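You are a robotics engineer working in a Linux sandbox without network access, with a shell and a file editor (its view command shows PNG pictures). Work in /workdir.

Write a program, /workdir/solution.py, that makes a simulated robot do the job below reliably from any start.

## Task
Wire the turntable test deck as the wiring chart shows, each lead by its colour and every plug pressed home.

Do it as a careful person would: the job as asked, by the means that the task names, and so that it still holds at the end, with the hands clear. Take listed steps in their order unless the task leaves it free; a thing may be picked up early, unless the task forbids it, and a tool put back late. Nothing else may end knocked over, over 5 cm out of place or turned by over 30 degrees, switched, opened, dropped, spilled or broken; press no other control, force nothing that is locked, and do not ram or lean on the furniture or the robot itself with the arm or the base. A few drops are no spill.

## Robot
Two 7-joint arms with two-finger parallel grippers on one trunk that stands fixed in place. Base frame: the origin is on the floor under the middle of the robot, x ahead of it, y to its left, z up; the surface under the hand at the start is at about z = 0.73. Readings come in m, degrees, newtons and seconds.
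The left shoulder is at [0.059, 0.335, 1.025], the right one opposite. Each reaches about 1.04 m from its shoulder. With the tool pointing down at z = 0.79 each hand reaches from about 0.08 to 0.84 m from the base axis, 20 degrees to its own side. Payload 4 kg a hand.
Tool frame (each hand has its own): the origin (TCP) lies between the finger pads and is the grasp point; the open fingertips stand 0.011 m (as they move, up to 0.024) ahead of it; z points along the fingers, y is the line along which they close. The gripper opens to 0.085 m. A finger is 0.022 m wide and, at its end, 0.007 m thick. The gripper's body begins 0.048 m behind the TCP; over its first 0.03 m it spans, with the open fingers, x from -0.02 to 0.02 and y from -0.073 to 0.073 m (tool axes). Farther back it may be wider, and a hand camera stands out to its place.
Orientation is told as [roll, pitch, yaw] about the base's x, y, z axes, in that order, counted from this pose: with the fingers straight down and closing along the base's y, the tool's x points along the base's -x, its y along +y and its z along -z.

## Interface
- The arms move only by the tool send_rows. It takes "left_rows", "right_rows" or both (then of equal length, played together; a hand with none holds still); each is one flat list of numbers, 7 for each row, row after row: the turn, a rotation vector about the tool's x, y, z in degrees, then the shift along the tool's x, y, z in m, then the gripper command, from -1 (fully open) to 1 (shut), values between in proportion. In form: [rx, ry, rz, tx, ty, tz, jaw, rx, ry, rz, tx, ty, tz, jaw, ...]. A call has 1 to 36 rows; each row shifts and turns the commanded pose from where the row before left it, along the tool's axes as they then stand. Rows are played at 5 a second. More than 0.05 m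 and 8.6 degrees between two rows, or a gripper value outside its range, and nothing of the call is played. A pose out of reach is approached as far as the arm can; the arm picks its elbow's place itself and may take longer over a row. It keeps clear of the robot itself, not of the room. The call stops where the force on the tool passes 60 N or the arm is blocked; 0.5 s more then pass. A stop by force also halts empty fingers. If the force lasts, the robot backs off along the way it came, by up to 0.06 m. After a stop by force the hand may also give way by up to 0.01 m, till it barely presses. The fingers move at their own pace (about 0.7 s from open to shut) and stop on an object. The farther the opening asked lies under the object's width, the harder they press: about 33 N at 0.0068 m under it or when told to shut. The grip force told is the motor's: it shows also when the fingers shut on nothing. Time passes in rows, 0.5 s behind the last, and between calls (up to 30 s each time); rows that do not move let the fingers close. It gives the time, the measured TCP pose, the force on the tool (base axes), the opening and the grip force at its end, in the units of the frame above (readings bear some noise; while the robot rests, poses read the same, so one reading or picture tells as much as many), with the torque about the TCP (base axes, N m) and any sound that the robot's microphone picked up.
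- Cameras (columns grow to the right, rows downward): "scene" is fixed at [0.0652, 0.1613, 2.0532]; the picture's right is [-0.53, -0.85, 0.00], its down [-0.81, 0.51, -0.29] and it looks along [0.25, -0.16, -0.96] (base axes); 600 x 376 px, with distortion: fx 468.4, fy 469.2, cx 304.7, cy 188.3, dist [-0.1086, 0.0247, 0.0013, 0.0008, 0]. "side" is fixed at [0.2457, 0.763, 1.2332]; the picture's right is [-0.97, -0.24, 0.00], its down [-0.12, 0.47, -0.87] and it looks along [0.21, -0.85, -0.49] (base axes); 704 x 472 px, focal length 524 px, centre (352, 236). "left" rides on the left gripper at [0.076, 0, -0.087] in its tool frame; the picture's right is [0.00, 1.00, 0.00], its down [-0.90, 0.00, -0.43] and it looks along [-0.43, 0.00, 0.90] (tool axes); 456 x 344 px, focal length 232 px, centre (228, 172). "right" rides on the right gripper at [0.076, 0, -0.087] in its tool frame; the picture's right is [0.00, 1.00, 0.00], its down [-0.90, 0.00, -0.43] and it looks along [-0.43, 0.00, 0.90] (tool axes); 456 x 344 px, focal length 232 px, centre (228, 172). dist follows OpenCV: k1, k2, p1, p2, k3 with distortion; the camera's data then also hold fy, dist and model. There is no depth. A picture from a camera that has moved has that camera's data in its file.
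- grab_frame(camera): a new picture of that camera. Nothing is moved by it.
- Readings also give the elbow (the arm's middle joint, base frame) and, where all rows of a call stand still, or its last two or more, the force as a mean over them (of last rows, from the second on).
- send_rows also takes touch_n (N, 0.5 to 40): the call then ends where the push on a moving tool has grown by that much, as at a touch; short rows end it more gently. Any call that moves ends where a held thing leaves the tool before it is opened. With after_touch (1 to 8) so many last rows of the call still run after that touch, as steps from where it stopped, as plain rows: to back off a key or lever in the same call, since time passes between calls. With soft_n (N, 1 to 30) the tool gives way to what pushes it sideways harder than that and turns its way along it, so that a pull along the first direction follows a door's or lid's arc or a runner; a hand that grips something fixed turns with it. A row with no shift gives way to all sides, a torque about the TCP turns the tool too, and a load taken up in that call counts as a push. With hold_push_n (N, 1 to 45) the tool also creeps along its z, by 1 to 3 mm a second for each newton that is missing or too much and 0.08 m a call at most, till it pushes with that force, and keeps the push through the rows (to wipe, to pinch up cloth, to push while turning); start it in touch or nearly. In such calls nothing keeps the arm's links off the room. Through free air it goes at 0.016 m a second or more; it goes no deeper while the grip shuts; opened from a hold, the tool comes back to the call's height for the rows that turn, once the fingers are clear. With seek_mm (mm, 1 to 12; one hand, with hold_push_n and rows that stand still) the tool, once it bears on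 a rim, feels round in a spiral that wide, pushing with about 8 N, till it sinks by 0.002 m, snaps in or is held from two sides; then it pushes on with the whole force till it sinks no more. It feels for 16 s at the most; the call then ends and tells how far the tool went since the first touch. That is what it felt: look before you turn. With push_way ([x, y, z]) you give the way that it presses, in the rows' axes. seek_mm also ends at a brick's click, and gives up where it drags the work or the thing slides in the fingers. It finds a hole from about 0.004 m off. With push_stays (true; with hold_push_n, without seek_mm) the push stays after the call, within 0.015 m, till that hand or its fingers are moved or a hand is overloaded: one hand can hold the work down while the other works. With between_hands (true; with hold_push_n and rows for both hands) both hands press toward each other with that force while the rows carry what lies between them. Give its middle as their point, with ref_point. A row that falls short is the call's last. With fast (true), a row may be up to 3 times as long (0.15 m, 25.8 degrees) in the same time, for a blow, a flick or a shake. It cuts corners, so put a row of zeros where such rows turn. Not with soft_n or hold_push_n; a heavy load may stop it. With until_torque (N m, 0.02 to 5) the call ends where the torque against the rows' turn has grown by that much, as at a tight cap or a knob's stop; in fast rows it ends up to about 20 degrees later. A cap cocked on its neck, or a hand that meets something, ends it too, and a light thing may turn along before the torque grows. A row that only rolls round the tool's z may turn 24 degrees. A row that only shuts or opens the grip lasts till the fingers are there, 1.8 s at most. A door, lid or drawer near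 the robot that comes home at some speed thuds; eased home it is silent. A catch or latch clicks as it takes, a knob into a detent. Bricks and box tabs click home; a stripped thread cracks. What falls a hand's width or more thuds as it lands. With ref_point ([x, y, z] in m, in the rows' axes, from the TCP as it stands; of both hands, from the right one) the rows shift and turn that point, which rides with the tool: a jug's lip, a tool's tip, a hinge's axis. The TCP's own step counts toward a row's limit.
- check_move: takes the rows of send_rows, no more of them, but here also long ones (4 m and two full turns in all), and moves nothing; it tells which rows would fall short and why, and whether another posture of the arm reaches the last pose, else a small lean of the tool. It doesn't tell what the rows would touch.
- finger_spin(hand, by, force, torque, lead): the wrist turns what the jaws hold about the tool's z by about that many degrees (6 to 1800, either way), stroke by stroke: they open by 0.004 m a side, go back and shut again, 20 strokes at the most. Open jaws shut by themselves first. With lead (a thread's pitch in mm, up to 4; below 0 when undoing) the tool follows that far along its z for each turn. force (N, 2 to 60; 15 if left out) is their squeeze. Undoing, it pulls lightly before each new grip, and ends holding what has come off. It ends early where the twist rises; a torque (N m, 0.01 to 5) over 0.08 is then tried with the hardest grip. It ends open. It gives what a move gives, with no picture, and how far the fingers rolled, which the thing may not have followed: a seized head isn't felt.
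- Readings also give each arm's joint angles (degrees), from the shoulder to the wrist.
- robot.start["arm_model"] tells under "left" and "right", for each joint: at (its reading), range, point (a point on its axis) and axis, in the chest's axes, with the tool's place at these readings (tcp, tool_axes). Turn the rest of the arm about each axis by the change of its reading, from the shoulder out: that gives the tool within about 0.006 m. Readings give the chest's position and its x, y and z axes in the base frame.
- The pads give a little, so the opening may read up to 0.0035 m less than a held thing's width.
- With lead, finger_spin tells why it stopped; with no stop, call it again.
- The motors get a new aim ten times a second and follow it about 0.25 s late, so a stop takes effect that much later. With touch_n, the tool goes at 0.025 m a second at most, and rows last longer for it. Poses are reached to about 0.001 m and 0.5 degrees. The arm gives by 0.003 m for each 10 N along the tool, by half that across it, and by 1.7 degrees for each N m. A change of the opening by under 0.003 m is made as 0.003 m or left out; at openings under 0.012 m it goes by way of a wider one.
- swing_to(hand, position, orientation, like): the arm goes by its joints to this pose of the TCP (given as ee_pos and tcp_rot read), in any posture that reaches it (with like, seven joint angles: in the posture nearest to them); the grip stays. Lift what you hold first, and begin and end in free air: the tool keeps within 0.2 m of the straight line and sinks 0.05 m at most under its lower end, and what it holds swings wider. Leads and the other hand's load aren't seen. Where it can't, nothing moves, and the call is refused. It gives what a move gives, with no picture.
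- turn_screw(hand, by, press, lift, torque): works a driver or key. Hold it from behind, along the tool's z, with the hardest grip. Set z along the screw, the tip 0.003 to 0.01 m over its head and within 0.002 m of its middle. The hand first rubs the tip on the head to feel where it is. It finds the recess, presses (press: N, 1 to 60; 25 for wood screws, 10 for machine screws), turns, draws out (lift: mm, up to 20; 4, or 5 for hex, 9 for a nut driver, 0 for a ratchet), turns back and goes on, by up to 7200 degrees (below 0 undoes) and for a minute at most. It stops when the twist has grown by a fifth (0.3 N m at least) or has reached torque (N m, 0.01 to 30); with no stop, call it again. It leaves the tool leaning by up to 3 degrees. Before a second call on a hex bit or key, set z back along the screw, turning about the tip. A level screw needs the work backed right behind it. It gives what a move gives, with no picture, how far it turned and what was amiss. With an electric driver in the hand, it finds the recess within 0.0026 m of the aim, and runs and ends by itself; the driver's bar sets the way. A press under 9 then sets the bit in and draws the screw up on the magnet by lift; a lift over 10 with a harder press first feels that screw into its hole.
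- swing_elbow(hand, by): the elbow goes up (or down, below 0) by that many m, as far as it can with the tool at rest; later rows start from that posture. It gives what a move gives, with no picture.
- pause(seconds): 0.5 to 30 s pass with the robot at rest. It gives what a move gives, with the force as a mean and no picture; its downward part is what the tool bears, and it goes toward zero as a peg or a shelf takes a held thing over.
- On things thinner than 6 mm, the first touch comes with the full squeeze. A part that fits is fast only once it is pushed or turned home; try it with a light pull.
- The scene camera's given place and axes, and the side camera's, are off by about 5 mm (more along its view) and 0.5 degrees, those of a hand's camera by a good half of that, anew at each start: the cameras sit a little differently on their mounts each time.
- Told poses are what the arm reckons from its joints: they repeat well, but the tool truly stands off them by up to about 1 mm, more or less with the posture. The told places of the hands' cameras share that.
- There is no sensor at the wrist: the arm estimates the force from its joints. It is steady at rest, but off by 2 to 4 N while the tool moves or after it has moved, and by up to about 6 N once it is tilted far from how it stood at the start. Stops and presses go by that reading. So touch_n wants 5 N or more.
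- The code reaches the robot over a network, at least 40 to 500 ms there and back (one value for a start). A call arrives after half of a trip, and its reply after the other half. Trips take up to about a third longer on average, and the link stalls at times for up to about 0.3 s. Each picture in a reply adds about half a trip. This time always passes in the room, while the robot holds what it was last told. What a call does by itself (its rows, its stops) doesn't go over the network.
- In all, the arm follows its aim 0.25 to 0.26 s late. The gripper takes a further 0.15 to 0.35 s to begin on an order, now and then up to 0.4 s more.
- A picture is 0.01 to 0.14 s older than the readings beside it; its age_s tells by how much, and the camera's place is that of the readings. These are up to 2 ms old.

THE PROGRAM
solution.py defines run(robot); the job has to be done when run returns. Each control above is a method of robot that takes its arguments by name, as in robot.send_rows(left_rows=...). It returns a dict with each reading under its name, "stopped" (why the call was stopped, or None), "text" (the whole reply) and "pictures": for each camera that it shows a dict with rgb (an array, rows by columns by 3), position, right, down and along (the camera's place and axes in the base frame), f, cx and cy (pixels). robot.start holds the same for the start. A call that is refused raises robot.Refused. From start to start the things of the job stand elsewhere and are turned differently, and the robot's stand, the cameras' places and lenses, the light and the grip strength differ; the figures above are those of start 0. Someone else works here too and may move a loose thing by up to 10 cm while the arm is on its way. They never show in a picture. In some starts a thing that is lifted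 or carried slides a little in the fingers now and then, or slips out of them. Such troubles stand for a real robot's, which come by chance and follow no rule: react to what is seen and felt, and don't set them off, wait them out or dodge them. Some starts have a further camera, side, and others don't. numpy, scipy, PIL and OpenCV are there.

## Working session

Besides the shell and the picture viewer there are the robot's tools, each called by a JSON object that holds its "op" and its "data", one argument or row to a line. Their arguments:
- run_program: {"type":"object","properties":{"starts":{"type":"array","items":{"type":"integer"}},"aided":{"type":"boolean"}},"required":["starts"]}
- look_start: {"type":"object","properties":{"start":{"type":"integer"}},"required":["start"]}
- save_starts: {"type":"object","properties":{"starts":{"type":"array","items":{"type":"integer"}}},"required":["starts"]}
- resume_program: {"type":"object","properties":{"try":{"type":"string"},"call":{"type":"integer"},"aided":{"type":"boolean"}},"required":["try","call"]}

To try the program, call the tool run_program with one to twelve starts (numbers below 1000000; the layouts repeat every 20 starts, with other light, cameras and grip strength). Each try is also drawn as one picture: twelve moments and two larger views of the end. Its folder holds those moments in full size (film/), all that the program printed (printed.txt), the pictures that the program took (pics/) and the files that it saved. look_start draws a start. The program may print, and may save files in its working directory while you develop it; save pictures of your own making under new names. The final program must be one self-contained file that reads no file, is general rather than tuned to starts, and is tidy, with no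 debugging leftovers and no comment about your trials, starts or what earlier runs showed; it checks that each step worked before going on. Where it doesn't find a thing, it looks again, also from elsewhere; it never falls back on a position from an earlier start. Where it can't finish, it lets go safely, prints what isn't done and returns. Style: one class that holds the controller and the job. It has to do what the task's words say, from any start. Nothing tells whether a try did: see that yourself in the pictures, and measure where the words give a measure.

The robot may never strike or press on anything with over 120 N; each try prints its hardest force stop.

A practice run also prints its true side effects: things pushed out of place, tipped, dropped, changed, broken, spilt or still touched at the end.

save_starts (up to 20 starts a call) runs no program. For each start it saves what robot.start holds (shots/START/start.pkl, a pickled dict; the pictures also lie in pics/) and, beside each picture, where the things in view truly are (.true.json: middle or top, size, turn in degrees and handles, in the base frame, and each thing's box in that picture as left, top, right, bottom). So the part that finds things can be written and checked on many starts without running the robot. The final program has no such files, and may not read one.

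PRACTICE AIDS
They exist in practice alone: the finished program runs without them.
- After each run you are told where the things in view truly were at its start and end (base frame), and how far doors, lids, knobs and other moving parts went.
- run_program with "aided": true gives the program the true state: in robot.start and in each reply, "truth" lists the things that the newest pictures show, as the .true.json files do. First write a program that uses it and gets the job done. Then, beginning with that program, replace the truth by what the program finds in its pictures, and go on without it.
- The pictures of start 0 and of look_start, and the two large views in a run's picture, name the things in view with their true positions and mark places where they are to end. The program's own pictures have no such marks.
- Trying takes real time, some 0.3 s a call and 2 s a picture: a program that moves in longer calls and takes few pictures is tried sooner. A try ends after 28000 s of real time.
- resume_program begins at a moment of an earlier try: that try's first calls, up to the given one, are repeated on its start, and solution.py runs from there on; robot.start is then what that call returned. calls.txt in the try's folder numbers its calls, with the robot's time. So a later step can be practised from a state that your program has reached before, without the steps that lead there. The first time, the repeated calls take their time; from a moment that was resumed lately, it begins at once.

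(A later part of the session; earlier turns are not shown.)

```bash
cd /workdir && sed -n 500,1000p dev/core.py
```

```text
        points, weights = points + inside, weights + [0.5 / len(inside)] * len(inside)
        evidence = []
        for view in views:
            logs = np.log(cv2.GaussianBlur(view.rgb, (0, 0), 1) + 6)
            blueness = logs[..., 2] - logs[..., 0]
            table = np.median(blueness[:200][blueness[:200] > 0.15])
            grey = np.clip((table - blueness) / 0.25, 0, 1) * 2 - 1
            grey[FREE_ROWS:] = 0
            evidence.append((view, grey, points, np.array(weights)))
        return self.best_frame(evidence, np.arange(0.33, 0.67, 0.003), np.arange(-0.25, 0.25, 0.003), range(-15, 16, 3))

    def find_holes(self, view, radius):
        """The pixels of the sockets' holes, which may all lie that far from where they are expected."""
        x, y = np.mgrid[-140:141, -140:141] * 0.00025
        disc = np.clip(np.hypot(x, y)[112:-112, 112:-112] * 1000 - 2.5, 0, 1).astype(np.float32)
        grey = view.rgb.mean(2)
        pixels, matches = {}, {}
        for name in SOCKETS:
            patch = self.project(view, self.socket(name) + np.stack([x, y, 0 * x], -1))
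            match = cv2.matchTemplate(self.sample(grey, patch, 128.0), disc, cv2.TM_CCOEFF_NORMED)
            pixels[name] = u, v = np.moveaxis(patch[28:-28, 28:-28], -1, 0)
            matches[name] = match * ((u > 8) & (u < grey.shape[1] - 8) & (v > 8) & (v < FREE_ROWS))
        x, y = x[28:-28, 28:-28], y[28:-28, 28:-28]
        agreement = sum(cv2.dilate(np.maximum(match - 0.6, 0), np.ones((13, 13))) for match in matches.values())
        common = np.argmax(cv2.GaussianBlur(agreement, (0, 0), 3) * (np.hypot(x, y) < radius))
        near = np.hypot(x - x.flat[common], y - y.flat[common]) < 0.004
        best = {name: np.argmax(match * near) for name, match in matches.items()}
        return {name: np.array([axis.flat[i] for axis in pixels[name]])
                for name, i in best.items() if matches[name].flat[i] > 0.8}

    def calibrate(self, views):
        """Fits the deck's place and the cameras' seats on their mounts to the sockets' holes."""
        doubt = np.tile(np.repeat([0.003, 0.005], 3), 2)
        for radius in (0.026, 0.002):
            found = [(view, self.find_holes(view, radius)) for view in views]
            sights = [(view, name, pixel) for view, holes in found if len(holes) > 2 for name, pixel in holes.items()]
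            if min(sum(view.hand == hand for view, _, _ in sights) for hand in SIDES) < 10:
                return False

            def misfit(x):
                mounts = dict(zip(SIDES, x[3:].reshape(2, 6)))
                errors = [self.project(view, self.placed(x, [*SOCKETS[name], SOCKET_TOP]), mounts[view.hand]) - pixel
                          for view, name, pixel in sights]
                return np.r_[np.ravel(errors) / 0.5, x[3:] / doubt]

            fit = least_squares(misfit, np.concatenate([self.deck, *self.mount.values()]), loss="soft_l1", x_scale=0.001)
            self.deck, self.mount = fit.x[:3], dict(zip(SIDES, fit.x[3:].reshape(2, 6)))
        self.note("calibrated", len(sights), np.median(np.abs(fit.fun)), self.deck)
        return np.median(np.abs(fit.fun)) < 2

    def study_deck(self, attempt):
        """Finds the deck and its sockets; each further attempt looks from a little elsewhere."""
        views = []
        for hand, side in SIDES.items():
            self.go(hand, np.array([0.47 - 0.04 * attempt, 0.2 * side, 1.06 + 0.03 * attempt, 10 - 4 * attempt, 0]))
            views.append(self.look(hand))
        self.deck, score = self.find_deck(views)
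        if score < 0.5:
            raise Trouble("the deck was not found")
        self.map_bench()
        for view in views:
            self.tints(view)
        middle = self.placed(self.deck, [0, 0, SOCKET_TOP])
        views = []
        for hand, side in SIDES.items():
            for pitch, yaw, distance in ((10, 0, 0.24), (-10, 70, 0.24), (-5, 140, 0.26), (-25, 10, 0.23)):
                views += self.visit(hand, self.viewpoint(middle, pitch - 6 * attempt, (yaw + 12 * attempt) * side, distance))
        if not self.calibrate(views):
            raise Trouble("the sockets were not found")

    # ---- the chart

    @staticmethod
    def on_chart(points):
        """Where points of the deck's plan are drawn on the chart's sloping face, in the chart's frame."""
        points = np.asarray(points) * CHART_SCALE
        up = (points[..., 0] + CHART_MIDDLE) / np.hypot(CHART_RUN, CHART_HEIGHT)
        return np.stack([up * CHART_RUN, points[..., 1], TABLE + up * CHART_HEIGHT], -1)

    def find_chart(self, views):
        """The chart's frame, from the parts and terminals that are printed on it."""
        points, weights = [], []
        ring = np.array([(np.cos(angle), np.sin(angle)) for angle in np.radians(range(20, 380, 45))])
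        discs = [(at, 0.004, 0.011, 1) for at in SOCKETS.values()]
        discs += [(ROUND_PARTS[0][:2], 0.018, 0.031, 3), (ROUND_PARTS[2][:2], 0.009, 0.018, 2)]
        for middle, inner, outer, weight in discs:
            points += [*(middle + inner * ring), *(middle + outer * ring)]
            weights += [weight] * len(ring) + [-weight] * len(ring)
        points, weights = self.on_chart(points), np.array(weights) / np.sum(np.maximum(weights, 0))
        evidence = []
        for view in views:
            light = np.log(cv2.GaussianBlur(view.rgb.min(2), (0, 0), 1) + 6)
            paper = cv2.morphologyEx(light, cv2.MORPH_CLOSE, np.ones((55, 55)))
            evidence.append((view, np.clip((paper - light) / 0.5, 0, 1) * self.unhidden(view), points, weights / len(views)))
        frame, _ = self.best_frame(evidence, self.deck[0] + np.arange(0.05, 0.4, 0.006),
                                   self.deck[1] + np.arange(-0.25, 0.25, 0.006), range(-32, 33, 4))
        near = np.arange(-0.014, 0.015, 0.002)
        return self.best_frame(evidence, frame[0] + near, frame[1] + near, np.degrees(frame[2]) + np.arange(-5, 5.5))

    def read_wiring(self, view):
        """For each colour, the two terminals that the chart joins with it."""
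        wiring = {}
        for colour in COLOURS:
            tint = cv2.dilate(self.tints(view)[colour], np.ones((5, 5)))
            shown = {}
            for pair in combinations(SOCKETS, 2):
                line = self.placed(self.chart, self.on_chart(np.linspace(SOCKETS[pair[0]], SOCKETS[pair[1]], 20)))
                along = self.sample(tint, self.project(view, line[None]))[0]
                shown[pair] = min(along[0], along[-1], along.mean())
            wiring[colour] = max(shown, key=shown.get)
            if shown[wiring[colour]] < 0.6:
                raise Trouble(f"the chart's {colour} line was not read")
        if len({name for pair in wiring.values() for name in pair}) < 2 * len(wiring):
            raise Trouble("the chart was not read")
        return wiring

    def study_chart(self, attempt):
        hand = "left" if attempt % 2 else "right"
        self.chart = None
        views = self.visit(hand, np.array([0.42 - 0.02 * attempt, self.deck[1], 1.05, -42, 0]))
        if not views:
            raise Trouble("the chart could not be looked at")
        frame, _ = self.find_chart(views)
        middle = self.placed(frame, self.on_chart([0, 0]))
        pose = self.viewpoint(middle, -45, np.degrees(frame[2]) / 2, 0.38)
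        views += self.visit(hand, self.raised(pose, max(0, TRAVEL - pose[2])))
        self.chart, score = self.find_chart(views[-1:])
        self.note("chart", self.chart, score)
        if score < 0.35:
            raise Trouble("the chart was not found")
        self.wiring = self.read_wiring(views[-1])

    # ---- the plugs

    def tints(self, view):
        """How much each pixel shows each lead's colour, judged against the bench's own colour."""
        if view.tints is None:
            def ramp(values, none, full):
                return np.clip((values - none) / (full - none), 0, 1)

            free = self.unhidden(view)
            logs = np.log(view.rgb + 6)
            pixels = self.project(view, self.bench[None])
            seen = self.sample(free, pixels)[0] > 0.99
            if seen.sum() > 40:
                self.bench_colour[view.hand] = np.median(logs[tuple(np.rint(pixels[0, seen, ::-1].T).astype(int))], 0)
            red, green, blue = np.moveaxis(logs - self.bench_colour[view.hand], -1, 0)
            warm, cool = red - green, blue - green
            bare = (free * (np.hypot(warm, cool) < 0.1) * (abs(blue) < 0.55)).astype(np.float32)
            dark = blue - cv2.GaussianBlur(bare * blue, (0, 0), 14) / (cv2.GaussianBlur(bare, (0, 0), 14) + 0.01)
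            glossy = ramp(cv2.morphologyEx(dark, cv2.MORPH_OPEN, np.ones((21, 21))), -0.35, -0.55) * ramp(dark, 0.5, 0.3)
            grey = ramp(warm - cool, 0.05, 0.22) * np.maximum(ramp(dark, -0.05, -0.25), glossy)
            tints = {"red": ramp(warm, 0.3, 0.75) * ramp(cool, -0.75, -0.45),
                     "yellow": ramp(cool, -0.3, -0.8) * ramp(warm, 0.75, 0.55),
                     "blue": ramp(cool - warm, 0.1, 0.42),
                     "black": np.maximum(grey, ramp(dark, -0.75, -1.15))
                     * ramp(warm, 0.5, 0.35) * ramp(cool, -0.55, -0.35) * ramp(cool - warm, 0.25, 0.1),
                     "any": np.maximum(np.hypot(warm, cool) > 0.2, dark < -0.75)}
            view.tints = {colour: (tint * free).astype(np.float32) for colour, tint in tints.items()}
        return view.tints

    def top_view(self, views, colour, level):
        """The map of a colour on a level plane, as the pictures together show it."""
        points = np.dstack([self.cells, np.full(MAP_SHAPE, level)])
        total, weight = np.zeros(MAP_SHAPE), np.full(MAP_SHAPE, 1e-9)
        for view in views:
            pixels = self.project(view, points)
            rays = points - view.place
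            sharpness = self.sample(self.unhidden(view), pixels) * (rays[..., 2] / np.sum(rays ** 2, -1)) ** 4
            total += sharpness * self.sample(self.tints(view)[colour], pixels)
            weight += sharpness
        return (total / weight).astype(np.float32)

    def plug_shapes(self, top, level):
        """The places where a colour's map has the outline of a plug, the likeliest first."""
        x, y = np.mgrid[-17:18, -17:18] * MAP_CELL
        scores = []
        for yaw in np.radians(np.arange(0, 360, 15)):
            back, side = x * np.cos(yaw) + y * np.sin(yaw), abs(y * np.cos(yaw) - x * np.sin(yaw))
            body = (abs(back) < 0.012) & (side < 0.0055)
            tail = (back > 0.015) & (back < 0.032) & (side < 0.002)
            flanks = (back > -0.02) & (back < 0.026) & (side > 0.0105) & (side < 0.015)
            front = (back > -0.028) & (back < -0.018) & (side < 0.006)
            kernel = sum(weight * part / part.sum() for weight, part in ((0.85, body), (0.25, tail), (-0.9, flanks), (-0.3, front)))
            scores.append(cv2.filter2D(top, -1, kernel.astype(np.float32)))
        best, way = np.max(scores, 0), np.argmax(scores, 0)
        peaks = np.argwhere((best > 0.45) & (best == cv2.dilate(best, np.ones((9, 9)))))
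        return sorted(((best[i, j], np.array([*self.cells[i, j], level, 0, way[i, j] * 15.0])) for i, j in peaks),
                      key=lambda shape: -shape[0])

    def plug_parts(self, plug, roll):
        """The corners of a plug's body and of the cone behind it."""
        axes = self.turn(plug * [1, 1, 1, -1, 1]) @ cv2.Rodrigues(np.radians([roll, 0.0, 0.0]))[0]
        return [part @ axes.T + plug[:3] for part in self.plug_model]

    def outside(self, view, parts, pixels):
        """How far each pixel lies outside the picture of the convex parts."""
        distances = []
        for part in parts:
            corners = self.project(view, part)
            corners = corners[cv2.convexHull(corners.astype(np.float32), returnPoints=False).ravel()]
            normals = (np.roll(corners, -1, 0) - corners) @ [[0, -1], [1, 0]]
            normals /= np.linalg.norm(normals, axis=1, keepdims=True) + 1e-9
            distances.append(np.max(pixels @ normals.T - np.sum(normals * corners, 1), 1))
        return np.min(distances, 0)

    def fit_plug(self, views, colour, guess, doubt):
        """The lying plug whose outline suits the pictures best, and how well it does, from 0 to 1.

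        The doubt is that of the guess's height and dip.  The plug's roll and the blur's spread are fitted along.
        """
        windows, shown = [], []
        for view in views:
            middle = self.project(view, guess[:3] - 0.005 * self.pointing(guess))
            reach = view.f * 0.030 / ((guess[:3] - view.place) @ view.axes[:, 2])
            rows, columns = np.nonzero(self.unhidden(view))
            near = np.hypot(columns - middle[0], rows - middle[1]) < reach
            if near.sum() > 1.5 * reach ** 2:
                windows.append((view, np.stack([columns[near], rows[near]], 1)))
                shown.append(self.tints(view)[colour][rows[near], columns[near]])
        if not windows:
            return guess, 0.0
        shown = np.concatenate(shown)
        floor = DECK_TOP if self.over_deck(guess[:3]) else TABLE
        expected, doubt = np.r_[guess, 0, 0], np.array([0.02, 0.02, *doubt, 60, 60, 0.3])

        def covers(parts, spread):
            distances = np.concatenate([self.outside(view, parts, pixels) for view, pixels in windows])
            return 0.5 - 0.5 * np.tanh((distances - spread) / 1.1)

        def misfit(x):
            parts = self.plug_parts(x[:5], x[5])
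            sunk = floor - min(parts[0][:, 2].min(), x[2] - (BODY / 2 + PIN) * np.sin(np.radians(x[3])) - 0.002)
            return np.r_[covers(parts, x[6]) - shown, (x - expected) / doubt, sunk / (0.0002 if sunk > 0 else 0.001)]

        fits = [least_squares(misfit, np.r_[guess, roll, 0], x_scale=[0.001, 0.001, 0.001, 3, 3, 10, 0.5], max_nfev=25,
                              ftol=1e-3) for roll in (-15, 15)]
        x = min(fits, key=lambda fit: fit.cost).x
        parts = self.plug_parts(x[:5], x[5])
        inner = covers(parts, 0) ** 2
        rim = np.maximum(covers([x[:3] + (parts[0] - x[:3]) * 1.5], x[6]) - covers(parts, x[6]), 0) ** 2
        return x[:5], float(inner @ shown / (inner.sum() + 1e-6) - rim @ shown / (rim.sum() + 1e-6))

    def cord_behind(self, views, colour, plug):
        """How plainly the pictures show a cord that leaves a plug's rear end, from 0 to 1."""
        fan = np.array([[plug[:3] - back * self.pointing(plug + [0, 0, 0, 0, turn]) for turn in range(-24, 25, 2)]
                        for back in (0.030, 0.034, 0.038)])
        return np.mean([self.sample(self.tints(view)[colour], self.project(view, fan)).max(1) for view in views or []] or 0)

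    def survey(self, shift=0.0):
        """Looks over the bench from above and maps the cords, the lying plugs and the other things."""
        views = []
        for hand, side in SIDES.items():
            for out, pitch in ((0.30 - 2 * shift, 10), (0.19 - 2 * shift, -10)):
< truncated 19 characters >= self.placed(self.deck, [-0.08 + shift, out * side, 1.07])
                views += self.visit(hand, np.array([*at, pitch, 0]))
        if not views:
            raise Trouble("the bench could not be looked over")
        self.things[:], self.lying = False, {}
        fixed = self.height_map().near > TABLE + 0.001
        on_bench = ~fixed & (self.cells[..., 0] > self.deck[0] - BENCH_EDGE + 0.006)
        covered = (self.top_view(views, "any", TABLE + 0.005) > 0.5) & on_bench
        covered &= cv2.dilate(fixed.astype(np.uint8), np.ones((21, 21))) == 0
        solid = cv2.morphologyEx(covered.astype(np.uint8), cv2.MORPH_OPEN, np.ones((9, 9)))
        _, labels, stats, _ = cv2.connectedComponentsWithStats(solid)
        self.things = (solid > 0) & (stats[labels, cv2.CC_STAT_AREA] * MAP_CELL ** 2 > 0.0011)
        on_bench &= cv2.dilate(self.things.astype(np.uint8), np.ones((15, 15))) == 0
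        on_bench &= abs(self.cells[..., 1] - self.deck[1]) < 0.56
        for colour in COLOURS:
            self.cords[colour] = self.top_view(views, colour, TABLE + 0.002) * on_bench
            if self.open_sockets(colour):
                self.lying[colour] = self.find_plugs(views, colour, TABLE, on_bench)
        return views

    def find_plugs(self, views, colour, floor, where):
        """The loose plugs of a colour that lie on a level, the surest first."""
        shapes = self.plug_shapes(self.top_view(views, colour, floor + 0.008), floor + THICK / 2)
        guesses = [guess for _, guess in shapes if self.cell_values(where, guess[:3])][:5]
        fits = [self.fit_plug(views, colour, guess, (0.002, 5)) for guess in guesses]
        plugs = []
        for plug, quality in sorted(fits, key=lambda fit: -fit[1]):
            if quality > 0.5 and all(np.linalg.norm(plug[:3] - other[:3]) > 0.02 for other in plugs):
                plugs.append(plug)
        self.note("found", colour, [(np.round(plug, 3).tolist(), round(quality, 2)) for plug, quality in fits])
        return plugs[:len(self.open_sockets(colour))]

    def inspect(self, colour):
        """Looks closely at the lying plugs of a colour, from two sides, and keeps those that are plugs indeed."""
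        rough, sure = self.lying[colour], []
        while rough:
            group = [plug for plug in rough if np.linalg.norm(plug[:3] - rough[0][:3]) < 0.07]
            rough = [plug for plug in rough if np.linalg.norm(plug[:3] - rough[0][:3]) >= 0.07]
            middle = np.mean(group, 0)[:3]
            hand = "left" if middle[1] > 0 else "right"
            views = []
            for pitch, yaw, distance in ((12, 0, 0.24), (-25, 0, 0.22), (-22, 90, 0.23), (40, 0, 0.25), (38, 90, 0.25),
                                         (-22, 140, 0.23), (-8, 45, 0.28), (0, 0, 0.33)):
                if len(views) < 3:
                    views += self.visit(hand, self.viewpoint(middle, pitch, yaw * SIDES[hand], distance))
            for guess in group:
                backwards = guess + np.r_[0.006 * self.pointing(guess), -2 * guess[3], 180]
                fits = [self.fit_plug(views, colour, start, (0.004, 10)) for start in (guess, backwards)]
                plug, quality = max(fits, key=lambda fit: fit[1] + 0.15 * self.cord_behind(views, colour, fit[0]))
                self.note("inspect", colour, np.round(plug, 4), [round(fit[1], 2) for fit in fits], self.error(colour, plug))
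                self.keep("close", colour, views)
                if quality > 0.55:
                    sure.append(plug)
        self.lying[colour] = sure
        return sure

    def locate(self, colour):
        """The loose plugs of a colour; where none is seen on the bench, looks again from elsewhere and on the deck."""
        for shift in (0.0, 0.05):
            views = self.survey(shift)
            if self.inspect(colour):
                break
        else:
            if len(self.open_sockets(colour)) == 2:
                on_deck = abs(self.height_map().near - DECK_TOP) < 0.001
                self.lying[colour] = self.find_plugs(views, colour, DECK_TOP, on_deck)
                self.inspect(colour)
        for hand in SIDES:
            self.park(hand)
        return self.lying[colour]

    def off_white(self, view, points):
        """How much darker or more coloured than the deck a picture is at these points."""
        light = np.log(view.rgb.min(2) + 6)
        around = self.strip(points.mean(0), np.array([1.0, 0, 0]), 0.02, 0.02, 0.02)
        white = np.percentile(self.sample(light, self.project(view, around)), 80)
        return self.sample(white - light, self.project(view, points[None]), 9.0)[0]

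    def check_deck(self, attempt):
        """Looks at the deck from several sides; forgets and gives the plugs that no longer stand in their sockets."""
        middle = self.placed(self.deck, [0, 0, SOCKET_TOP])
        views = []
        for hand, side in SIDES.items():
            for pitch, yaw, distance in ((38, 60, 0.35), (-15, 140, 0.31)):
                views += self.visit(hand, self.viewpoint(middle, pitch * (1 - attempt / 5), yaw * side, distance))
        self.keep("deck", None, views)
        if len(views) < 2:
            raise Trouble("the deck could not be looked at")
        missing = []
        for name in list(self.seated):
            body = self.socket(name) + np.outer(np.linspace(0.008, BODY - 0.002, 9), [0, 0, 1])
            shown = [np.median(self.off_white(view, body)) for view in views
                     if self.sample(self.unhidden(view), self.project(view, body[None])).min() > 0.99]
            self.note("stands", name, np.round(np.median(shown), 2), len(shown))
            if shown and np.median(shown) < 0.5:
                missing.append(self.seated.pop(name))
        return missing

    def cord_at_foot(self, views, name):
        """Whether a cord seems to come out from under a seated plug."""
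        circle = np.array([(np.cos(angle), np.sin(angle), 0) for angle in np.radians(range(0, 360, 8))])
        ring = np.vstack([self.socket(name) + 0.011 * circle + [0, 0, rise] for rise in (0.0005, 0.002, 0.0035)])
        parts = [part for other, seat in self.seated.items()
                 for part in self.plug_parts(self.upright(other, seat.pose[4]), seat.roll)]
        for x, y, radius, top in ROUND_PARTS + [(x, y, max(sides), top) for x, y, *sides, top in SQUARE_PARTS]:
            parts.append(np.vstack([self.placed(self.deck, [x, y, z]) + radius * circle for z in (DECK_TOP, top)]))
        told = np.any([self.outside(view, parts, self.project(view, ring)) > 2 for view in views[1:]], 0)
        score = np.max(np.min([self.off_white(view, ring) for view in views], 0), where=told, initial=0)
        self.note("pinch", name, round(score, 2), self.error_seat(name))
        return score > 0.8

    def proudness(self, views, name):
        """How far a plug stands over its seat, from the edges around its shoulder."""
        seat = self.seated[name]
        shifts = np.mgrid[-5:6, -5:6, -6:18:0.5].reshape(3, -1).T * 0.0005
        angles = np.radians(seat.pose[4] + seat.roll + np.arange(45, 360, 90))
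        corners = self.socket(name) + np.c_[np.cos(angles), np.sin(angles), 0 * angles] * THICK / np.sqrt(2) + [0, 0, SHOULDER]
        score = -np.sum((shifts[:, :2] / 0.0045) ** 2, 1)
        for view in views:
            slopes = np.stack([cv2.Sobel(np.log(view.rgb + 6), -1, *order) / 8 for order in ((1, 0), (0, 1))], -1)
            columns = self.project(view, corners)[:, 0]
            edges = [(corners[i], corners[i - 1]) for i in range(4)]
            edges += [(corners[i], corners[i] - [0, 0, 0.012]) for i in (columns.argmin(), columns.argmax())]
            for ends in edges:
                du, dv = np.diff(self.project(view, np.array(ends)), axis=0)[0]
                across = np.minimum(np.linalg.norm(slopes @ [dv, -du], axis=2) / 4, np.hypot(du, dv) / 20)
                line = np.linspace(*ends, 12)[1:-1] + shifts[:, None]
                score += self.sample(across.astype(np.float32), self.project(view, line)).mean(1)
        self.note("proud", name, shifts[score.argmax(), 2] * 1000)
        return shifts[score.argmax(), 2]

    # ---- planning

    def open_sockets(self, colour):
        return [name for name in self.wiring[colour] if name not in self.seated]

    def tried_near(self, step, name, angle):
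        """The cost of trying a step again at about the same angle."""
        return sum(2 * np.exp(-(self.wrapped(angle - key[2]) / 30) ** 2) * count
                   for key, count in self.tried.items() if key[:2] == (step, name))

    def litter(self, points, but=None):
        """How much of the bench at these points is covered by cords."""
        return sum(np.mean(self.cell_values(cords, points)) for colour, cords in self.cords.items() if colour != but)

    def strip(self, middle, along, back, forth, half_width):
        """Points over a level rectangle."""
        a, b = np.meshgrid(np.arange(-back, forth, 0.003), np.arange(-half_width, half_width, 0.003))
        return middle + a[..., None] * along + b[..., None] * np.cross([0, 0, 1], along)

    def withdrawn(self, pose, by=0.04):
        return pose - by * np.r_[self.turn(pose)[:, 2], 0, 0]

    def hovering(self, grip):
        return self.raised(self.withdrawn(grip, 0.025), 0.025)

    def retreat(self, pose):
        """The way off a seated plug: back along the fingers, then up."""
        back = self.withdrawn(pose)
        return [back, self.hovering(back) + [0, 0, 0.02, 3, 0], self.hovering(back) + [0, 0, 0.07, 10, 0]]

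    def turns_for(self, hand, yaw):
        """The yaw as this wrist can reach it: the left one turns to the left, the right one to the right."""
        side = SIDES[hand]
        return side * ((side * yaw + 60) % 360 - 60)

    def landings(self, colour, source):
        """The ways to seat a lead's first plug so that the other trails on the bench, the best first."""
        room = self.height_map()
        raised = room.near > TABLE + 0.001
        for plug in self.lying.get(colour, []):
            raised &= np.linalg.norm(self.cells - plug[:2], axis=-1) > 0.025
        options = []
        for name, other in (self.wiring[colour], self.wiring[colour][::-1]):
            socket = self.socket(name)
            for way in range(-180, 180, 10):
                away = np.array([np.cos(np.radians(way)), np.sin(np.radians(way)), 0])
                rest = self.strip(socket + TRAIL * away, away, 0.05, 0.035, 0.035)
                run = self.strip(socket + TRAIL * away, away, 0, TOUCHDOWN - TRAIL + 0.04, 0.04)
                blocked = np.mean(self.cell_values(raised, rest) | (rest[..., 0] < self.deck[0] - BENCH_EDGE))
                if blocked > 0.15:
                    continue
                cost = 20 * blocked + 10 * np.mean(self.cell_values(raised, run))
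                cost += 2 * np.mean(run[..., 0] < self.deck[0] - BENCH_EDGE)
                cost += 40 * self.litter(rest, colour) + 20 * self.litter(run, colour)
                line = socket + np.outer(np.linspace(0.02, TRAIL, 30), away)
                cost += 2 * np.mean(self.cell_values(room.wide, line) > DECK_TOP + 0.013)
                cost += sum(1.5 * np.exp(-np.min(np.linalg.norm(line - self.socket(seated), axis=1)) ** 2 / 0.04 ** 2)
                            for seated in self.seated)
                transit = np.linspace(source, socket + TOUCHDOWN * away, 20)
                cost += 2 * np.linalg.norm((transit[-1] - source)[:2]) + 4 * np.mean([self.over_deck(at) for at in transit])
                cost += 1.5 * (SOCKETS[name][0] < SOCKETS[other][0])
                cost += self.tried_near("landing", name, way)
                options.append(SimpleNamespace(name=name, other=other, way=way, away=away, cost=cost))
        return sorted(options, key=lambda option: option.cost)

    def workable_landings(self, colour, source):
        """The best few landings after which the trailing plug can be taken to its socket."""
        workable, examined = [], []
        for landing in self.landings(colour, source):
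            if len(workable) >= 5 or len(examined) >= 12:
                break
            if any(other.name == landing.name and abs(self.wrapped(other.way - landing.way)) < 25 for other in examined):
                continue
            examined.append(landing)
            trailing = np.array([*(self.socket(landing.name) + TRAIL * landing.away)[:2], TABLE + 0.007, 0, landing.way + 180])
            self.seated[landing.name] = None
            route = self.plan_route(self.grips(trailing, SLANTS[:3]), [self.target(landing.other, self.socket(landing.name))], 30)
            del self.seated[landing.name]
            if route:
                landing.cost += route.cost / 2
                workable.append(landing)
        self.note("landings", [(each.name, each.way, round(each.cost, 2), each in workable) for each in examined])
        return workable

    @staticmethod
    def target(name, inward, aside=0.0, cost=0.0):
        """A socket for a plug that has nothing to land: it rises towards a point, and may come in from the side."""
        return SimpleNamespace(name=name, way=None, away=None, inward=inward, aside=aside, cost=cost)

    def grips(self, seen, slants, flip=0):
        """Each grip by which a hand gets to a lying plug; with a flip of 180 it is taken as if it lay the other way round."""
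        plug = np.r_[seen[:3], -seen[3] if flip else seen[3], seen[4] + flip]
        room = self.height_map(plug)
        along = self.pointing(plug * [1, 1, 1, 0, 1])
        beside = [self.strip(plug[:3] + side * np.cross([0, 0, 0.015], along), along, 0.012, 0.016, 0.007) for side in (1, -1)]
        grips = []
        for slant in slants:
            hold = self.nominal_hold(slant)
            for hand in SIDES:
                turned = np.r_[plug[:4], self.turns_for(hand, plug[4])]
                pose = self.grip_pose(turned, hold)
                gap = next((gap for gap in (0.028, 0.023, 0.018) if self.is_clear(room, pose, gap)), None)
                if gap is None:
                    continue
                ways = self.overhead(PARKED[hand], self.hovering(pose)) + [self.raised(pose, 0.02), pose]
                outcome = self.rehearse(hand, self.parked[hand], PARKED[hand], ways, room, gap)
                if outcome:
                    key = ("grip", hand, slant, flip, *np.rint(plug[:2] / 0.03))
                    cost = outcome[1] + self.brushing(pose, gap) + (0.028 - gap) * 100 + abs(slant - 50) / 25
                    cost += 10 * self.litter(np.array(beside)) + 2 * self.tried[key]
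                    grips.append(SimpleNamespace(hand=hand, seen=seen, flip=flip, plug=turned, hold=hold, pose=pose, gap=gap,
                                                 room=room, approach=ways, joints=outcome[0], cost=cost, key=key))
        return grips

    def grip_pose(self, plug, hold):
        """The tool's pose for taking a lying plug, with the fingers just off the bench."""
```

```bash
cd /workdir && sed -n 1000,1500p dev/core.py; cat dev/aid.py
```

```text
        """The tool's pose for taking a lying plug, with the fingers just off the bench."""
        pose = self.holding(plug, hold)
        lowest = self.hand_points(pose, THICK)[0][:, 2].min()
        return self.raised(pose, max(0, TABLE + 0.001 - lowest))

    def insertions(self, room, name, hold):
        """The tool's yaws at which a held plug can be pressed into a socket, each with its cost."""
        options = []
        for yaw in range(-180, 180, 15):
            pose = self.holding(self.upright(name, yaw), hold)
            if self.is_clear(room, self.raised(pose, -0.001), 0.022) and self.is_clear(room, self.withdrawn(pose), 0.022):
                options.append((self.brushing(pose, 0.022) + abs(yaw) / 180 + self.tried_near("press", name, yaw), yaw))
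        return options

    def carrying(self, plug, target, yaw, hold):
        """The tool's way from where a plug was taken to just over its socket.

        A first plug is lifted till the other hangs free, which is then set down and drawn towards the socket.
        A second plug goes over the cords that arch up from the deck.
        """
        over = self.upright(target.name, yaw, PIN + 0.04)
        if target.away is None:
            aside = np.r_[target.aside * self.turn(over)[:, 1], 0, 0]
            half = np.r_[0.55 * plug[:2] + 0.45 * target.inward[:2], CROSSING, (plug[3:] + over[3:]) / 2]
            plugs = [self.raised(plug, 0.04), half, self.raised(over + aside, CROSSING - over[2])]
            plugs += [self.raised(over + aside, -0.03), self.raised(over, -0.03)] if target.aside else [over]
        else:
            hang = 0.04 * np.array([np.cos(np.radians(yaw)), np.sin(np.radians(yaw)), 0])
            start = self.socket(target.name) + TOUCHDOWN * target.away - hang
            high = np.array([*start[:2], TABLE + 0.34, 60, yaw])
            lifted = np.array([*plug[:2], high[2], 45, plug[4]])
            plugs = [self.raised(plug, 0.04), lifted, high, np.array([*start[:2], TABLE + 0.26, 70, yaw]), over]
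        return [self.holding(at, hold) for at in plugs + [self.upright(target.name, yaw, PIN + 0.004)]]

    def routes(self, grips, targets):
        """Each way from one of the grips to one of the sockets, the likeliest first."""
        routes, insertions = [], {}
        for grip in grips:
            for target in targets:
                key = target.name, grip.hold.slant
                if key not in insertions:
                    insertions[key] = self.insertions(grip.room, target.name, grip.hold)
                for cost, yaw in insertions[key]:
                    yaw = self.turns_for(grip.hand, yaw)
                    across = 0 if target.way is None else abs(self.wrapped(yaw - target.way))
                    if across <= 125:
                        cost += grip.cost + target.cost + (across / 100) ** 2 + abs(yaw - grip.plug[4]) / 150
                        routes.append(SimpleNamespace(grip=grip, target=target, yaw=yaw, cost=cost))
        return sorted(routes, key=lambda route: route.cost)

    def plan_route(self, grips, targets, tries, ask=False):
        """The cheapest route that the arm can follow and leave again; with ask, the robot has to agree."""
        best = None
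        for route in self.routes(grips, targets)[:tries]:
            if best and route.cost >= best.cost:
                break
            grip = route.grip
            route.ways = self.carrying(grip.plug, route.target, route.yaw, grip.hold)
            pressed = self.holding(self.upright(route.target.name, route.yaw), grip.hold)
            whole = route.ways + [pressed] + self.retreat(pressed)
            outcome = self.rehearse(grip.hand, grip.joints, grip.pose, whole, grip.room, THICK)
            if outcome:
                route.cost += outcome[1]
                if (not best or route.cost < best.cost) and (not ask or self.in_reach(grip.hand, grip.approach + whole)):
                    best = route
        return best

    def targets_for(self, colour, source):
        """The sockets that a lead's next plug may go to."""
        taken = [name for name in self.wiring[colour] if name in self.seated]
        if taken:
            return [self.target(name, self.socket(taken[0])) for name in self.open_sockets(colour)]
        return self.workable_landings(colour, source)

    def free_spots(self, colour, room):
        """The places on the bench where a plug can be laid, within its cord's reach, each with its cost."""
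        partner = [self.socket(name) for name in self.wiring[colour] if name in self.seated]
        spots = []
        for x in np.arange(-0.20, 0.12, 0.02):
            for y in np.arange(-0.36, 0.37, 0.03):
                at = self.placed(self.deck, [x, y, TABLE + THICK / 2])
                yaw = 0.0
                if partner:
                    back = partner[0] - at
                    yaw = np.degrees(np.arctan2(back[1], back[0]))
                    if not 0.11 < np.hypot(*back[:2]) < TRAIL + 0.01:
                        continue
                for turn in (0, -35, 35):
                    spot = np.array([*at, 0, yaw + turn])
                    around = self.strip(at, self.pointing(spot), 0.05, 0.03, 0.03)
                    if (self.cell_values(room.near, around).max() < TABLE + 0.001
                            and self.is_clear(room, self.holding(spot, self.nominal_hold(SLANTS[1])), 0.04)):
                        spots.append((30 * self.litter(around, colour) + abs(turn) / (30 if partner else 100), spot))
        return spots

    def plan_laying(self, grips, colour):
        """A grip and the way to a free spot, if possible one from which the plug can be taken to a socket."""
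        options = []
        for cost, spot in self.free_spots(colour, grips[0].room):
            for grip in grips:
                laid = np.r_[spot[:4], self.turns_for(grip.hand, spot[4] + grip.flip)]
                crossing = np.mean([self.over_deck(at) for at in np.linspace(grip.plug[:3], spot[:3], 10)])
                effort = 5 * np.linalg.norm(spot[:3] - grip.plug[:3]) + abs(laid[4] - grip.plug[4]) / 120 + 3 * crossing
                options.append((cost + grip.cost + effort, grip, spot, laid))
        targets = self.targets_for(colour, grips[0].plug[:3])
        fallback, useless = (None, None), []
        for _, grip, spot, laid in sorted(options, key=lambda option: option[0])[:1500]:
            if any(np.all(np.abs(spot - other) < [0.05, 0.05, 1, 1, 30]) for other in useless):
                continue
            near = np.linalg.norm(spot[:2] - grip.plug[:2]) < 0.08
            level = max(grip.plug[2] + 0.02, TABLE + (0.04 if near else 0.11))
            plugs = [np.r_[grip.plug[:2], level, grip.plug[3:]], np.r_[laid[:2], level, laid[3:]], self.raised(laid, 0.001)]
            ways = [self.holding(plug, grip.hold) for plug in plugs]
            if not self.rehearse(grip.hand, grip.joints, grip.pose, ways, grip.room, THICK):
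                continue
            onward = all(self.plan_route(self.grips(spot + [0, 0, 0, 0, turn], SLANTS[:3]), targets, 40) for turn in (-12, 12))
            if (onward or fallback[0] is None) and self.in_reach(grip.hand, grip.approach + ways):
                self.note("laying", np.round(spot, 3), onward, len(useless))
                if onward:
                    return grip, ways
                fallback = grip, ways
            if not onward:
                useless.append(spot)
            if len(useless) > 25:
                break
        return fallback

    # ---- handling

    def grip_roll(self, hand):
        """The roll of the plug in the shut fingers: 0 if held by its faces, 45 if by its edges, else None."""
        gap = self.reading[f"{hand}_finger_gap"]
        return 0 if -0.002 < gap - THICK < 0.0025 else 45 if 0.0037 < gap - THICK < 0.0055 else None

    def check_grip(self, hand):
        if self.grip_roll(hand) is None:
            raise Trouble(f"the fingers are {self.reading[f'{hand}_finger_gap'] * 1000:.1f} mm apart, so they hold no plug")

    def held(self):
        """The grip as it is now, for planning onwards from here."""
        hand, hold = self.load.hand, self.load.hold
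        pose = self.pose[hand]
        plug = np.array([*(pose[:3] + self.turn(pose) @ hold.middle), 90 - hold.slant - pose[3], pose[4]])
        return SimpleNamespace(hand=hand, flip=0, plug=plug, hold=hold, pose=pose, room=self.height_map(),
                               approach=[], joints=self.joints(hand), cost=0.0)

    def close_on(self, hand, plug, colour):
        """Shuts the fingers on a plug and notes how it sits in them."""
        if self.set_jaw(hand, 0) > THICK + 0.0025:
            self.set_jaw(hand, 0.021)
            self.set_jaw(hand, 0)
        self.check_grip(hand)
        place, axes = self.measured(hand)
        middle, along = axes.T @ (plug[:3] - place), axes.T @ self.pointing(plug)
        hold = SimpleNamespace(slant=np.degrees(np.arctan2(along[0], along[2])), middle=middle * [1, 0, 1])
        self.load = SimpleNamespace(hand=hand, hold=hold, colour=colour, trail=[self.pose[hand]])

    def pick(self, grip, colour):
        """Takes a lying plug after a last look at it."""
        hand = grip.hand
        self.tried[grip.key] += 1
        ways = self.overhead(self.pose[hand], self.hovering(grip.pose))
        if not self.in_reach(hand, ways + [grip.pose]):
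            raise Trouble("the plug is out of reach")
        self.jaw[hand] = 1 - 2 * grip.gap / WIDE
        self.go(hand, *ways)
        views = [self.look(hand)]
        seen, quality = self.fit_plug(views, colour, grip.seen, (0.0001, 0.3))
        change = seen - grip.seen
        self.note("hover", np.round(change * [1e3, 1e3, 1e3, 1, 1], 1), round(quality, 2), self.error(colour, seen))
        self.keep("hover", colour, views)
        if quality < 0.45 or np.linalg.norm(change[:3]) > 0.008 or abs(change[4]) > 15:
            raise Trouble("the plug no longer lies where it was seen")
        plug = grip.plug + change
        pose = self.grip_pose(plug, grip.hold)
        self.go(hand, self.raised(pose, 0.02), stride=0.02)
        self.move(hand, pose, stride=0.005, touch_n=8)
        if np.linalg.norm(self.measured(hand)[0] - pose[:3]) > 0.0035:
            raise Trouble("the fingers did not get down to the plug")
        self.lying[colour] = []
        self.close_on(hand, plug, colour)

    def carry(self, ways, lifting=0):
        """Moves the held plug and checks the grip; the legs that lift the lead stop where its cord catches."""
        hand = self.load.hand
        for leg, way in enumerate(ways):
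            self.go(hand, way, stride=0.02, swing=6, **({"touch_n": 16} if leg < lifting else {}))
            self.check_grip(hand)
            self.load.trail.append(way)

    def lay_down(self, ways=None):
        """Lays the held plug on a free part of the bench, or else back where it was taken."""
        hand = self.load.hand
        ways = ways or self.plan_laying([self.held()], self.load.colour)[1]
        if ways is None:
            self.note("retrace")
            ways = self.load.trail[::-1]
        self.carry(ways[:-1] + [self.raised(ways[-1], 0.015)])
        self.move(hand, ways[-1], stride=0.005, touch_n=7)
        self.let_go(hand)

    def push_down(self, name):
        """Pushes the held plug straight into the socket under it and tells whether it clicked."""
        hand = self.load.hand
        depth = self.held().plug[2] - self.upright(name, 0)[2]
        self.move(hand, self.raised(self.pose[hand], -depth - 0.024), stride=0.004, touch_n=40)
        clicked = self.heard("snap")
        self.note("push", name, clicked, self.reading[f"{hand}_wrist_force"], round((self.measured(hand)[0][2] - self.pose[hand][2]) * 1000, 1))
        if not self.reading["stopped"]:
            self.move(hand, self.raised(self.pose[hand], self.measured(hand)[0][2] - self.pose[hand][2]), stride=0.005)
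        return clicked

    def press_home(self, name):
        """Feels for the hole, presses the held plug in and tells whether it clicked home."""
        hand, slant = self.load.hand, np.radians(self.load.hold.slant)
        over = self.pose[hand]
        for spiral in (5, 9):
            felt_in_vain = self.send(hand, [[0] * 6 + [1]] * 3, push_way=[float(np.sin(slant)), 0.0, float(np.cos(slant))],
                                     hold_push_n=32, seek_mm=spiral)
            self.resume(hand, over[4])
            clicked = self.heard("snap")
            miss = self.held().plug[:3] - self.upright(name, 0)[:3]
            self.note("press", name, self.reading.get("heard"), np.round(miss * 1000, 1), round(self.pose[hand][3] + self.load.hold.slant, 1), round(self.finger_level(hand) - SOCKET_TOP, 4), str(self.reading["stopped"])[30:70])
            self.check_grip(hand)
            in_hole = clicked or (miss[2] < PIN - 0.0025 and np.hypot(*miss[:2]) < 0.009)
            if felt_in_vain:
                self.come_off(over)
                clicked = False
            if in_hole and not clicked:
                clicked = self.push_down(name)
                self.check_grip(hand)
            if self.finger_level(hand) < SOCKET_TOP + 0.001 and (clicked or np.hypot(*miss[:2]) < 0.005):
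                self.take_higher(name)
                clicked = self.push_down(name) or clicked
                over = self.holding(self.upright(name, over[4], PIN + 0.006), self.load.hold)
            if clicked:
                return True
            self.come_off(over)
        return False

    def finger_level(self, hand):
        return self.hand_points(self.pose[hand], THICK)[0][:, 2].min()

    def come_off(self, over):
        """Lifts the held plug off a socket and sets it over the hole again."""
        hand, popped = self.load.hand, self.popped
        self.move(hand, self.raised(self.pose[hand], over[2] - self.pose[hand][2] + 0.012), stride=0.005)
        self.popped = popped
        self.resume(hand, over[4])
        self.go(hand, over, stride=0.005)

    def take_higher(self, name):
        """Takes a plug that stands in a socket higher up, where it has slid so far that the fingers bear on the socket."""
        load = self.load
        hand, yaw = load.hand, self.pose[load.hand][4]
        self.note("higher", name)
        self.set_jaw(hand, 0.021)
        self.go(hand, self.holding(self.upright(name, yaw, 0.005), self.nominal_hold(load.hold.slant)), stride=0.004)
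        self.close_on(hand, self.upright(name, yaw), load.colour)
        self.load.trail = load.trail

    def insert(self, targets):
        """Brings the held plug to the best of the sockets, presses it home and looks whether it sits flush."""
        hand = self.load.hand
        route = self.plan_route([self.held()], targets, 150, ask=True)
        if route is None:
            raise Trouble("the socket is out of reach")
        name = route.target.name
        self.note("insert", hand, name, route.target.way, route.yaw, round(self.load.hold.slant, 1), getattr(route.target, "aside", ""))
        if route.target.way is not None:
            self.tried["landing", name, route.target.way] += 1
        self.carry(route.ways, 0 if route.target.way is None else 2)
        self.go(hand, route.ways[-1], slack=0.004)
        self.moment("over", hand, self.load.colour, self.load.hold)
        self.tried["press", name, route.yaw] += 1
        if not self.press_home(name):
            raise Trouble(f"the plug did not go home in {name}")
        pose = self.holding(self.upright(name, route.yaw, 0.002), self.nominal_hold(self.load.hold.slant))
        self.seated[name] = SimpleNamespace(hand=hand, colour=self.load.colour, pose=pose, joints=self.joints(hand),
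                                            roll=self.grip_roll(hand) or 0, flush=True)
        self.leave(name)

    def leave(self, name):
        """Lets go of a seated plug and looks, while backing away, whether it sits flush."""
        seat = self.seated[name]
        hand = seat.hand
        self.load = None
        self.set_jaw(hand, 0.022)
        views = []
        for way in self.retreat(np.r_[self.pose[hand][:3], seat.pose[3:]]):
            self.move(hand, way, stride=0.015)
            views.append(self.look(hand))
        self.keep("seat", name, views)
        seat.flush = self.proudness(views, name) < (0.0009 if self.cord_at_foot(views, name) else 0.004)

    def take_seated(self, name):
        """Takes a seated plug as it was held when it went in."""
        seat = self.seated[name]
        hand, ways = seat.hand, self.retreat(seat.pose)[::-1]
        if not self.is_at(hand, ways[0]):
            self.take_turn(hand)
            self.lift(hand)
            if not self.swing(hand, ways[0] + [0, 0, 0.04, 15, 0], seat.joints):
                raise Trouble(f"the plug in {name} is out of reach")
        self.jaw[hand] = 1 - 2 * 0.026 / WIDE
        self.go(hand, *ways, stride=0.02)
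        self.go(hand, seat.pose, stride=0.005, touch_n=10)
        self.close_on(hand, self.upright(name, seat.pose[4], 0.001), seat.colour)

    def unplug(self, name):
        """Draws a seated plug out."""
        self.take_seated(name)
        seat, popped = self.seated.pop(name), self.popped
        self.go(seat.hand, self.raised(seat.pose, 0.03), stride=0.003)
        self.popped = popped
        self.check_grip(seat.hand)

    def press_again(self, name):
        """Pushes on a seated plug and tells whether it had been loose."""
        self.take_seated(name)
        clicked = self.push_down(name)
        self.leave(name)
        return clicked

    def let_go(self, hand):
        """Opens the fingers a little and backs away."""
        self.load = None
        self.set_jaw(hand, 0.022)
        back = self.withdrawn(self.pose[hand])
        self.move(hand, back, self.hovering(back), stride=0.015)

    def stand_back(self):
        """Puts down what is held and takes both hands off the bench."""
        if self.load and self.grip_roll(self.load.hand) is not None:
            try:
                self.lay_down()
            except Trouble as trouble:
                self.note("TROUBLE laying", trouble)
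                hand = self.load.hand
                self.move(hand, self.raised(self.pose[hand], TABLE - self.finger_level(hand)), stride=0.005, touch_n=8)
        self.load = None
        for hand in SIDES:
            if self.finger_level(hand) < TABLE + 0.08:
                self.let_go(hand)
            self.park(hand)

    # ---- the job

    def advance(self, colour):
        """Does one thing towards wiring a lead: seats a plug, lays one better, or lands the trailing one anew."""
        plugs = self.locate(colour)
        taken = [name for name in self.wiring[colour] if name in self.seated]
        if not plugs and not taken:
            raise Trouble("no plug was found")
        targets = self.targets_for(colour, plugs[0][:3]) if plugs else []
        route = self.plan_route([grip for plug in plugs for grip in self.grips(plug, SLANTS)], targets, 600, ask=True)
        if route:
            self.note("plan", colour, route.target.name, route.target.way, route.grip.hand, route.grip.hold.slant, route.grip.gap, route.yaw, round(route.cost, 2))
            self.pick(route.grip, colour)
            self.insert(targets)
            return
        grips = [grip for plug in plugs for flip in (0, 180) for grip in self.grips(plug, (90, 105, 75, 60), flip)]
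        grip, ways = self.plan_laying(grips, colour) if grips else (None, None)
        if grip and not (taken and self.tried["laying", colour] >= 3):
            self.note("relay", colour, grip.hand, grip.hold.slant, grip.flip)
            self.tried["laying", colour] += 1
            self.pick(grip, colour)
            self.lay_down(ways)
        elif taken:
            self.note("unplug", colour, taken)
            self.tried["laying", colour] = 0
            self.replug(taken[0], colour)
        else:
            raise Trouble("no plug can be taken")

    def replug(self, name, colour):
        """Draws a plug out and seats it by another way: a first plug with a new landing, a second from the side."""
        self.tried["replug", name] += 1
        self.unplug(name)
        self.lying[colour] = []
        if len(self.open_sockets(colour)) == 2:
            self.insert(self.workable_landings(colour, self.socket(name)))
        else:
            side = 0.03 * (-1) ** self.tried["replug", name]
            self.insert([self.target(name, self.deck, aside, cost) for aside, cost in ((side, 0), (-side, 2), (0, 4))])

    def pinching(self, colour):
        """A lead's seated plugs that pinch a cord and are worth seating anew."""
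        return [name for name in self.wiring[colour]
                if name in self.seated and not self.seated[name].flush and self.tried["replug", name] < 5]

    def mend_pop(self):
        """After a plug was heard to come out, finds the empty socket, or else presses on the plugs till one clicks."""
        self.popped = False
        if self.persist(self.check_deck):
            return
        for name in list(self.seated)[::-1]:
            try:
                if self.press_again(name):
                    break
            except (Trouble, self.robot.Refused) as trouble:
                print(f"The plug in {name} could not be pressed again: {trouble}.")
                self.let_go(self.seated[name].hand)
        self.stand_back()

    def persist(self, step):
        """Does a step that looks for something, from elsewhere if it fails."""
        for attempt in range(4):
            try:
                return step(attempt)
            except (Trouble, self.robot.Refused) as trouble:
                self.note("TROUBLE", trouble)
                print(f"Looking again: {trouble}.")
        raise Trouble("looking again did not help")

    def wire(self, colour):
        """Works at one lead till both of its plugs sit flush, or too many steps have been spent on it."""
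        for _ in range(8):
            if not self.open_sockets(colour) and not self.pinching(colour):
                return
            try:
                if not self.pinching(colour):
                    self.advance(colour)
                while self.pinching(colour):
                    self.replug(self.pinching(colour)[0], colour)
            except (Trouble, self.robot.Refused) as trouble:
                self.note("TROUBLE", colour, trouble)
                print(f"The {colour} lead needs another go: {trouble}.")
            self.stand_back()
            if self.popped:
                self.mend_pop()

    def unfinished(self):
        return [f"the {colour} plug is not home in {name}" for colour, names in self.wiring.items() for name in names
                if name not in self.seated or not self.seated[name].flush]

    def work(self):
        faults = []
        try:
            self.persist(self.study_deck)
            self.persist(self.study_chart)
            self.map_bench()
            for _ in range(3):
                for colour in sorted(COLOURS, key=lambda colour: -sum(SOCKETS[name][0] for name in self.wiring[colour])):
                    self.wire(colour)
                self.persist(self.check_deck)
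                if not any(self.open_sockets(colour) for colour in COLOURS):
                    break
        except (Trouble, self.robot.Refused) as trouble:
            faults.append(f"the work was broken off, as {trouble}")
        self.stand_back()
        faults += self.unfinished()
        print("Not done: " + "; ".join(faults) + "." if faults else "The deck is wired as the chart shows.")

import pickle, time
np.set_printoptions(suppress=True,linewidth=250)
class Dev(DeckWiring):
    n=0
    t0=time.time()
    last_truth=None
    def note(self,*a):
        with open('log.txt','a') as f: print(f"[{self.reading['clock']:.0f} {time.time()-self.t0:.0f}]",*a,file=f)
    def __init__(self,robot):
        grab=robot.grab_frame
        def wrapped(**k):
            r=grab(**k); self.last_truth=r.get('truth'); return r
        self.grab=wrapped
        class R:
            def __getattr__(s,n): return wrapped if n=='grab_frame' else getattr(robot,n)
        super().__init__(R())
    def true_at(self,colour,at):
        T=[t for t in (self.last_truth or []) if t['name']==colour+' plug']
        return min(T,key=lambda t:np.linalg.norm(np.array(t['centre'])-at),default=None)
    def error(self,colour,plug):
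        t=self.true_at(colour,plug[:3])
        if t is None: return ''
        return f"err {np.round((plug[:3]+.005*self.pointing(plug)-t['centre'])*1e3,1)} yaw {(plug[4]-t['yaw']+45)%90-45:.0f} tilt {t['tilt']}"
    def error_seat(self,name):
        T=[t for t in (self.last_truth or []) if 'plug' in t['name']]
        t=min(T,key=lambda t:np.linalg.norm(np.array(t['centre'])-self.upright(name,0)[:3]),default=None)
        return '' if t is None else f"true z {round(t['centre'][2]*1000)-767} tilt {t['tilt']}"
    def keep(self,tag,colour,views,**more):
        self.n+=1
        V=[dict(vars(v),rgb=v.rgb.astype('u1'),tints=None) for v in views]
        if V: pickle.dump((V[0],V,dict(mount=self.mount,deck=self.deck,chart=self.chart,seated=dict(self.seated),wiring=self.wiring,colour=colour,bench=self.bench_colour,tool=self.measured(views[0].hand),**more),self.last_truth),open(f'v{self.n:03d}_{tag}.pkl','wb'))
    def moment(self,tag,hand=None,colour=None,hold=None):
        if tag=='over':
            v=self.look(hand);self.keep(tag,colour,[v],hold=hold)
            self.note('inhand',self.error(colour,self.held().plug))
    def survey(self,*a):
        V=super().survey(*a); self.keep('survey',None,V); return V
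def run(robot):
    Dev(robot).work()
```

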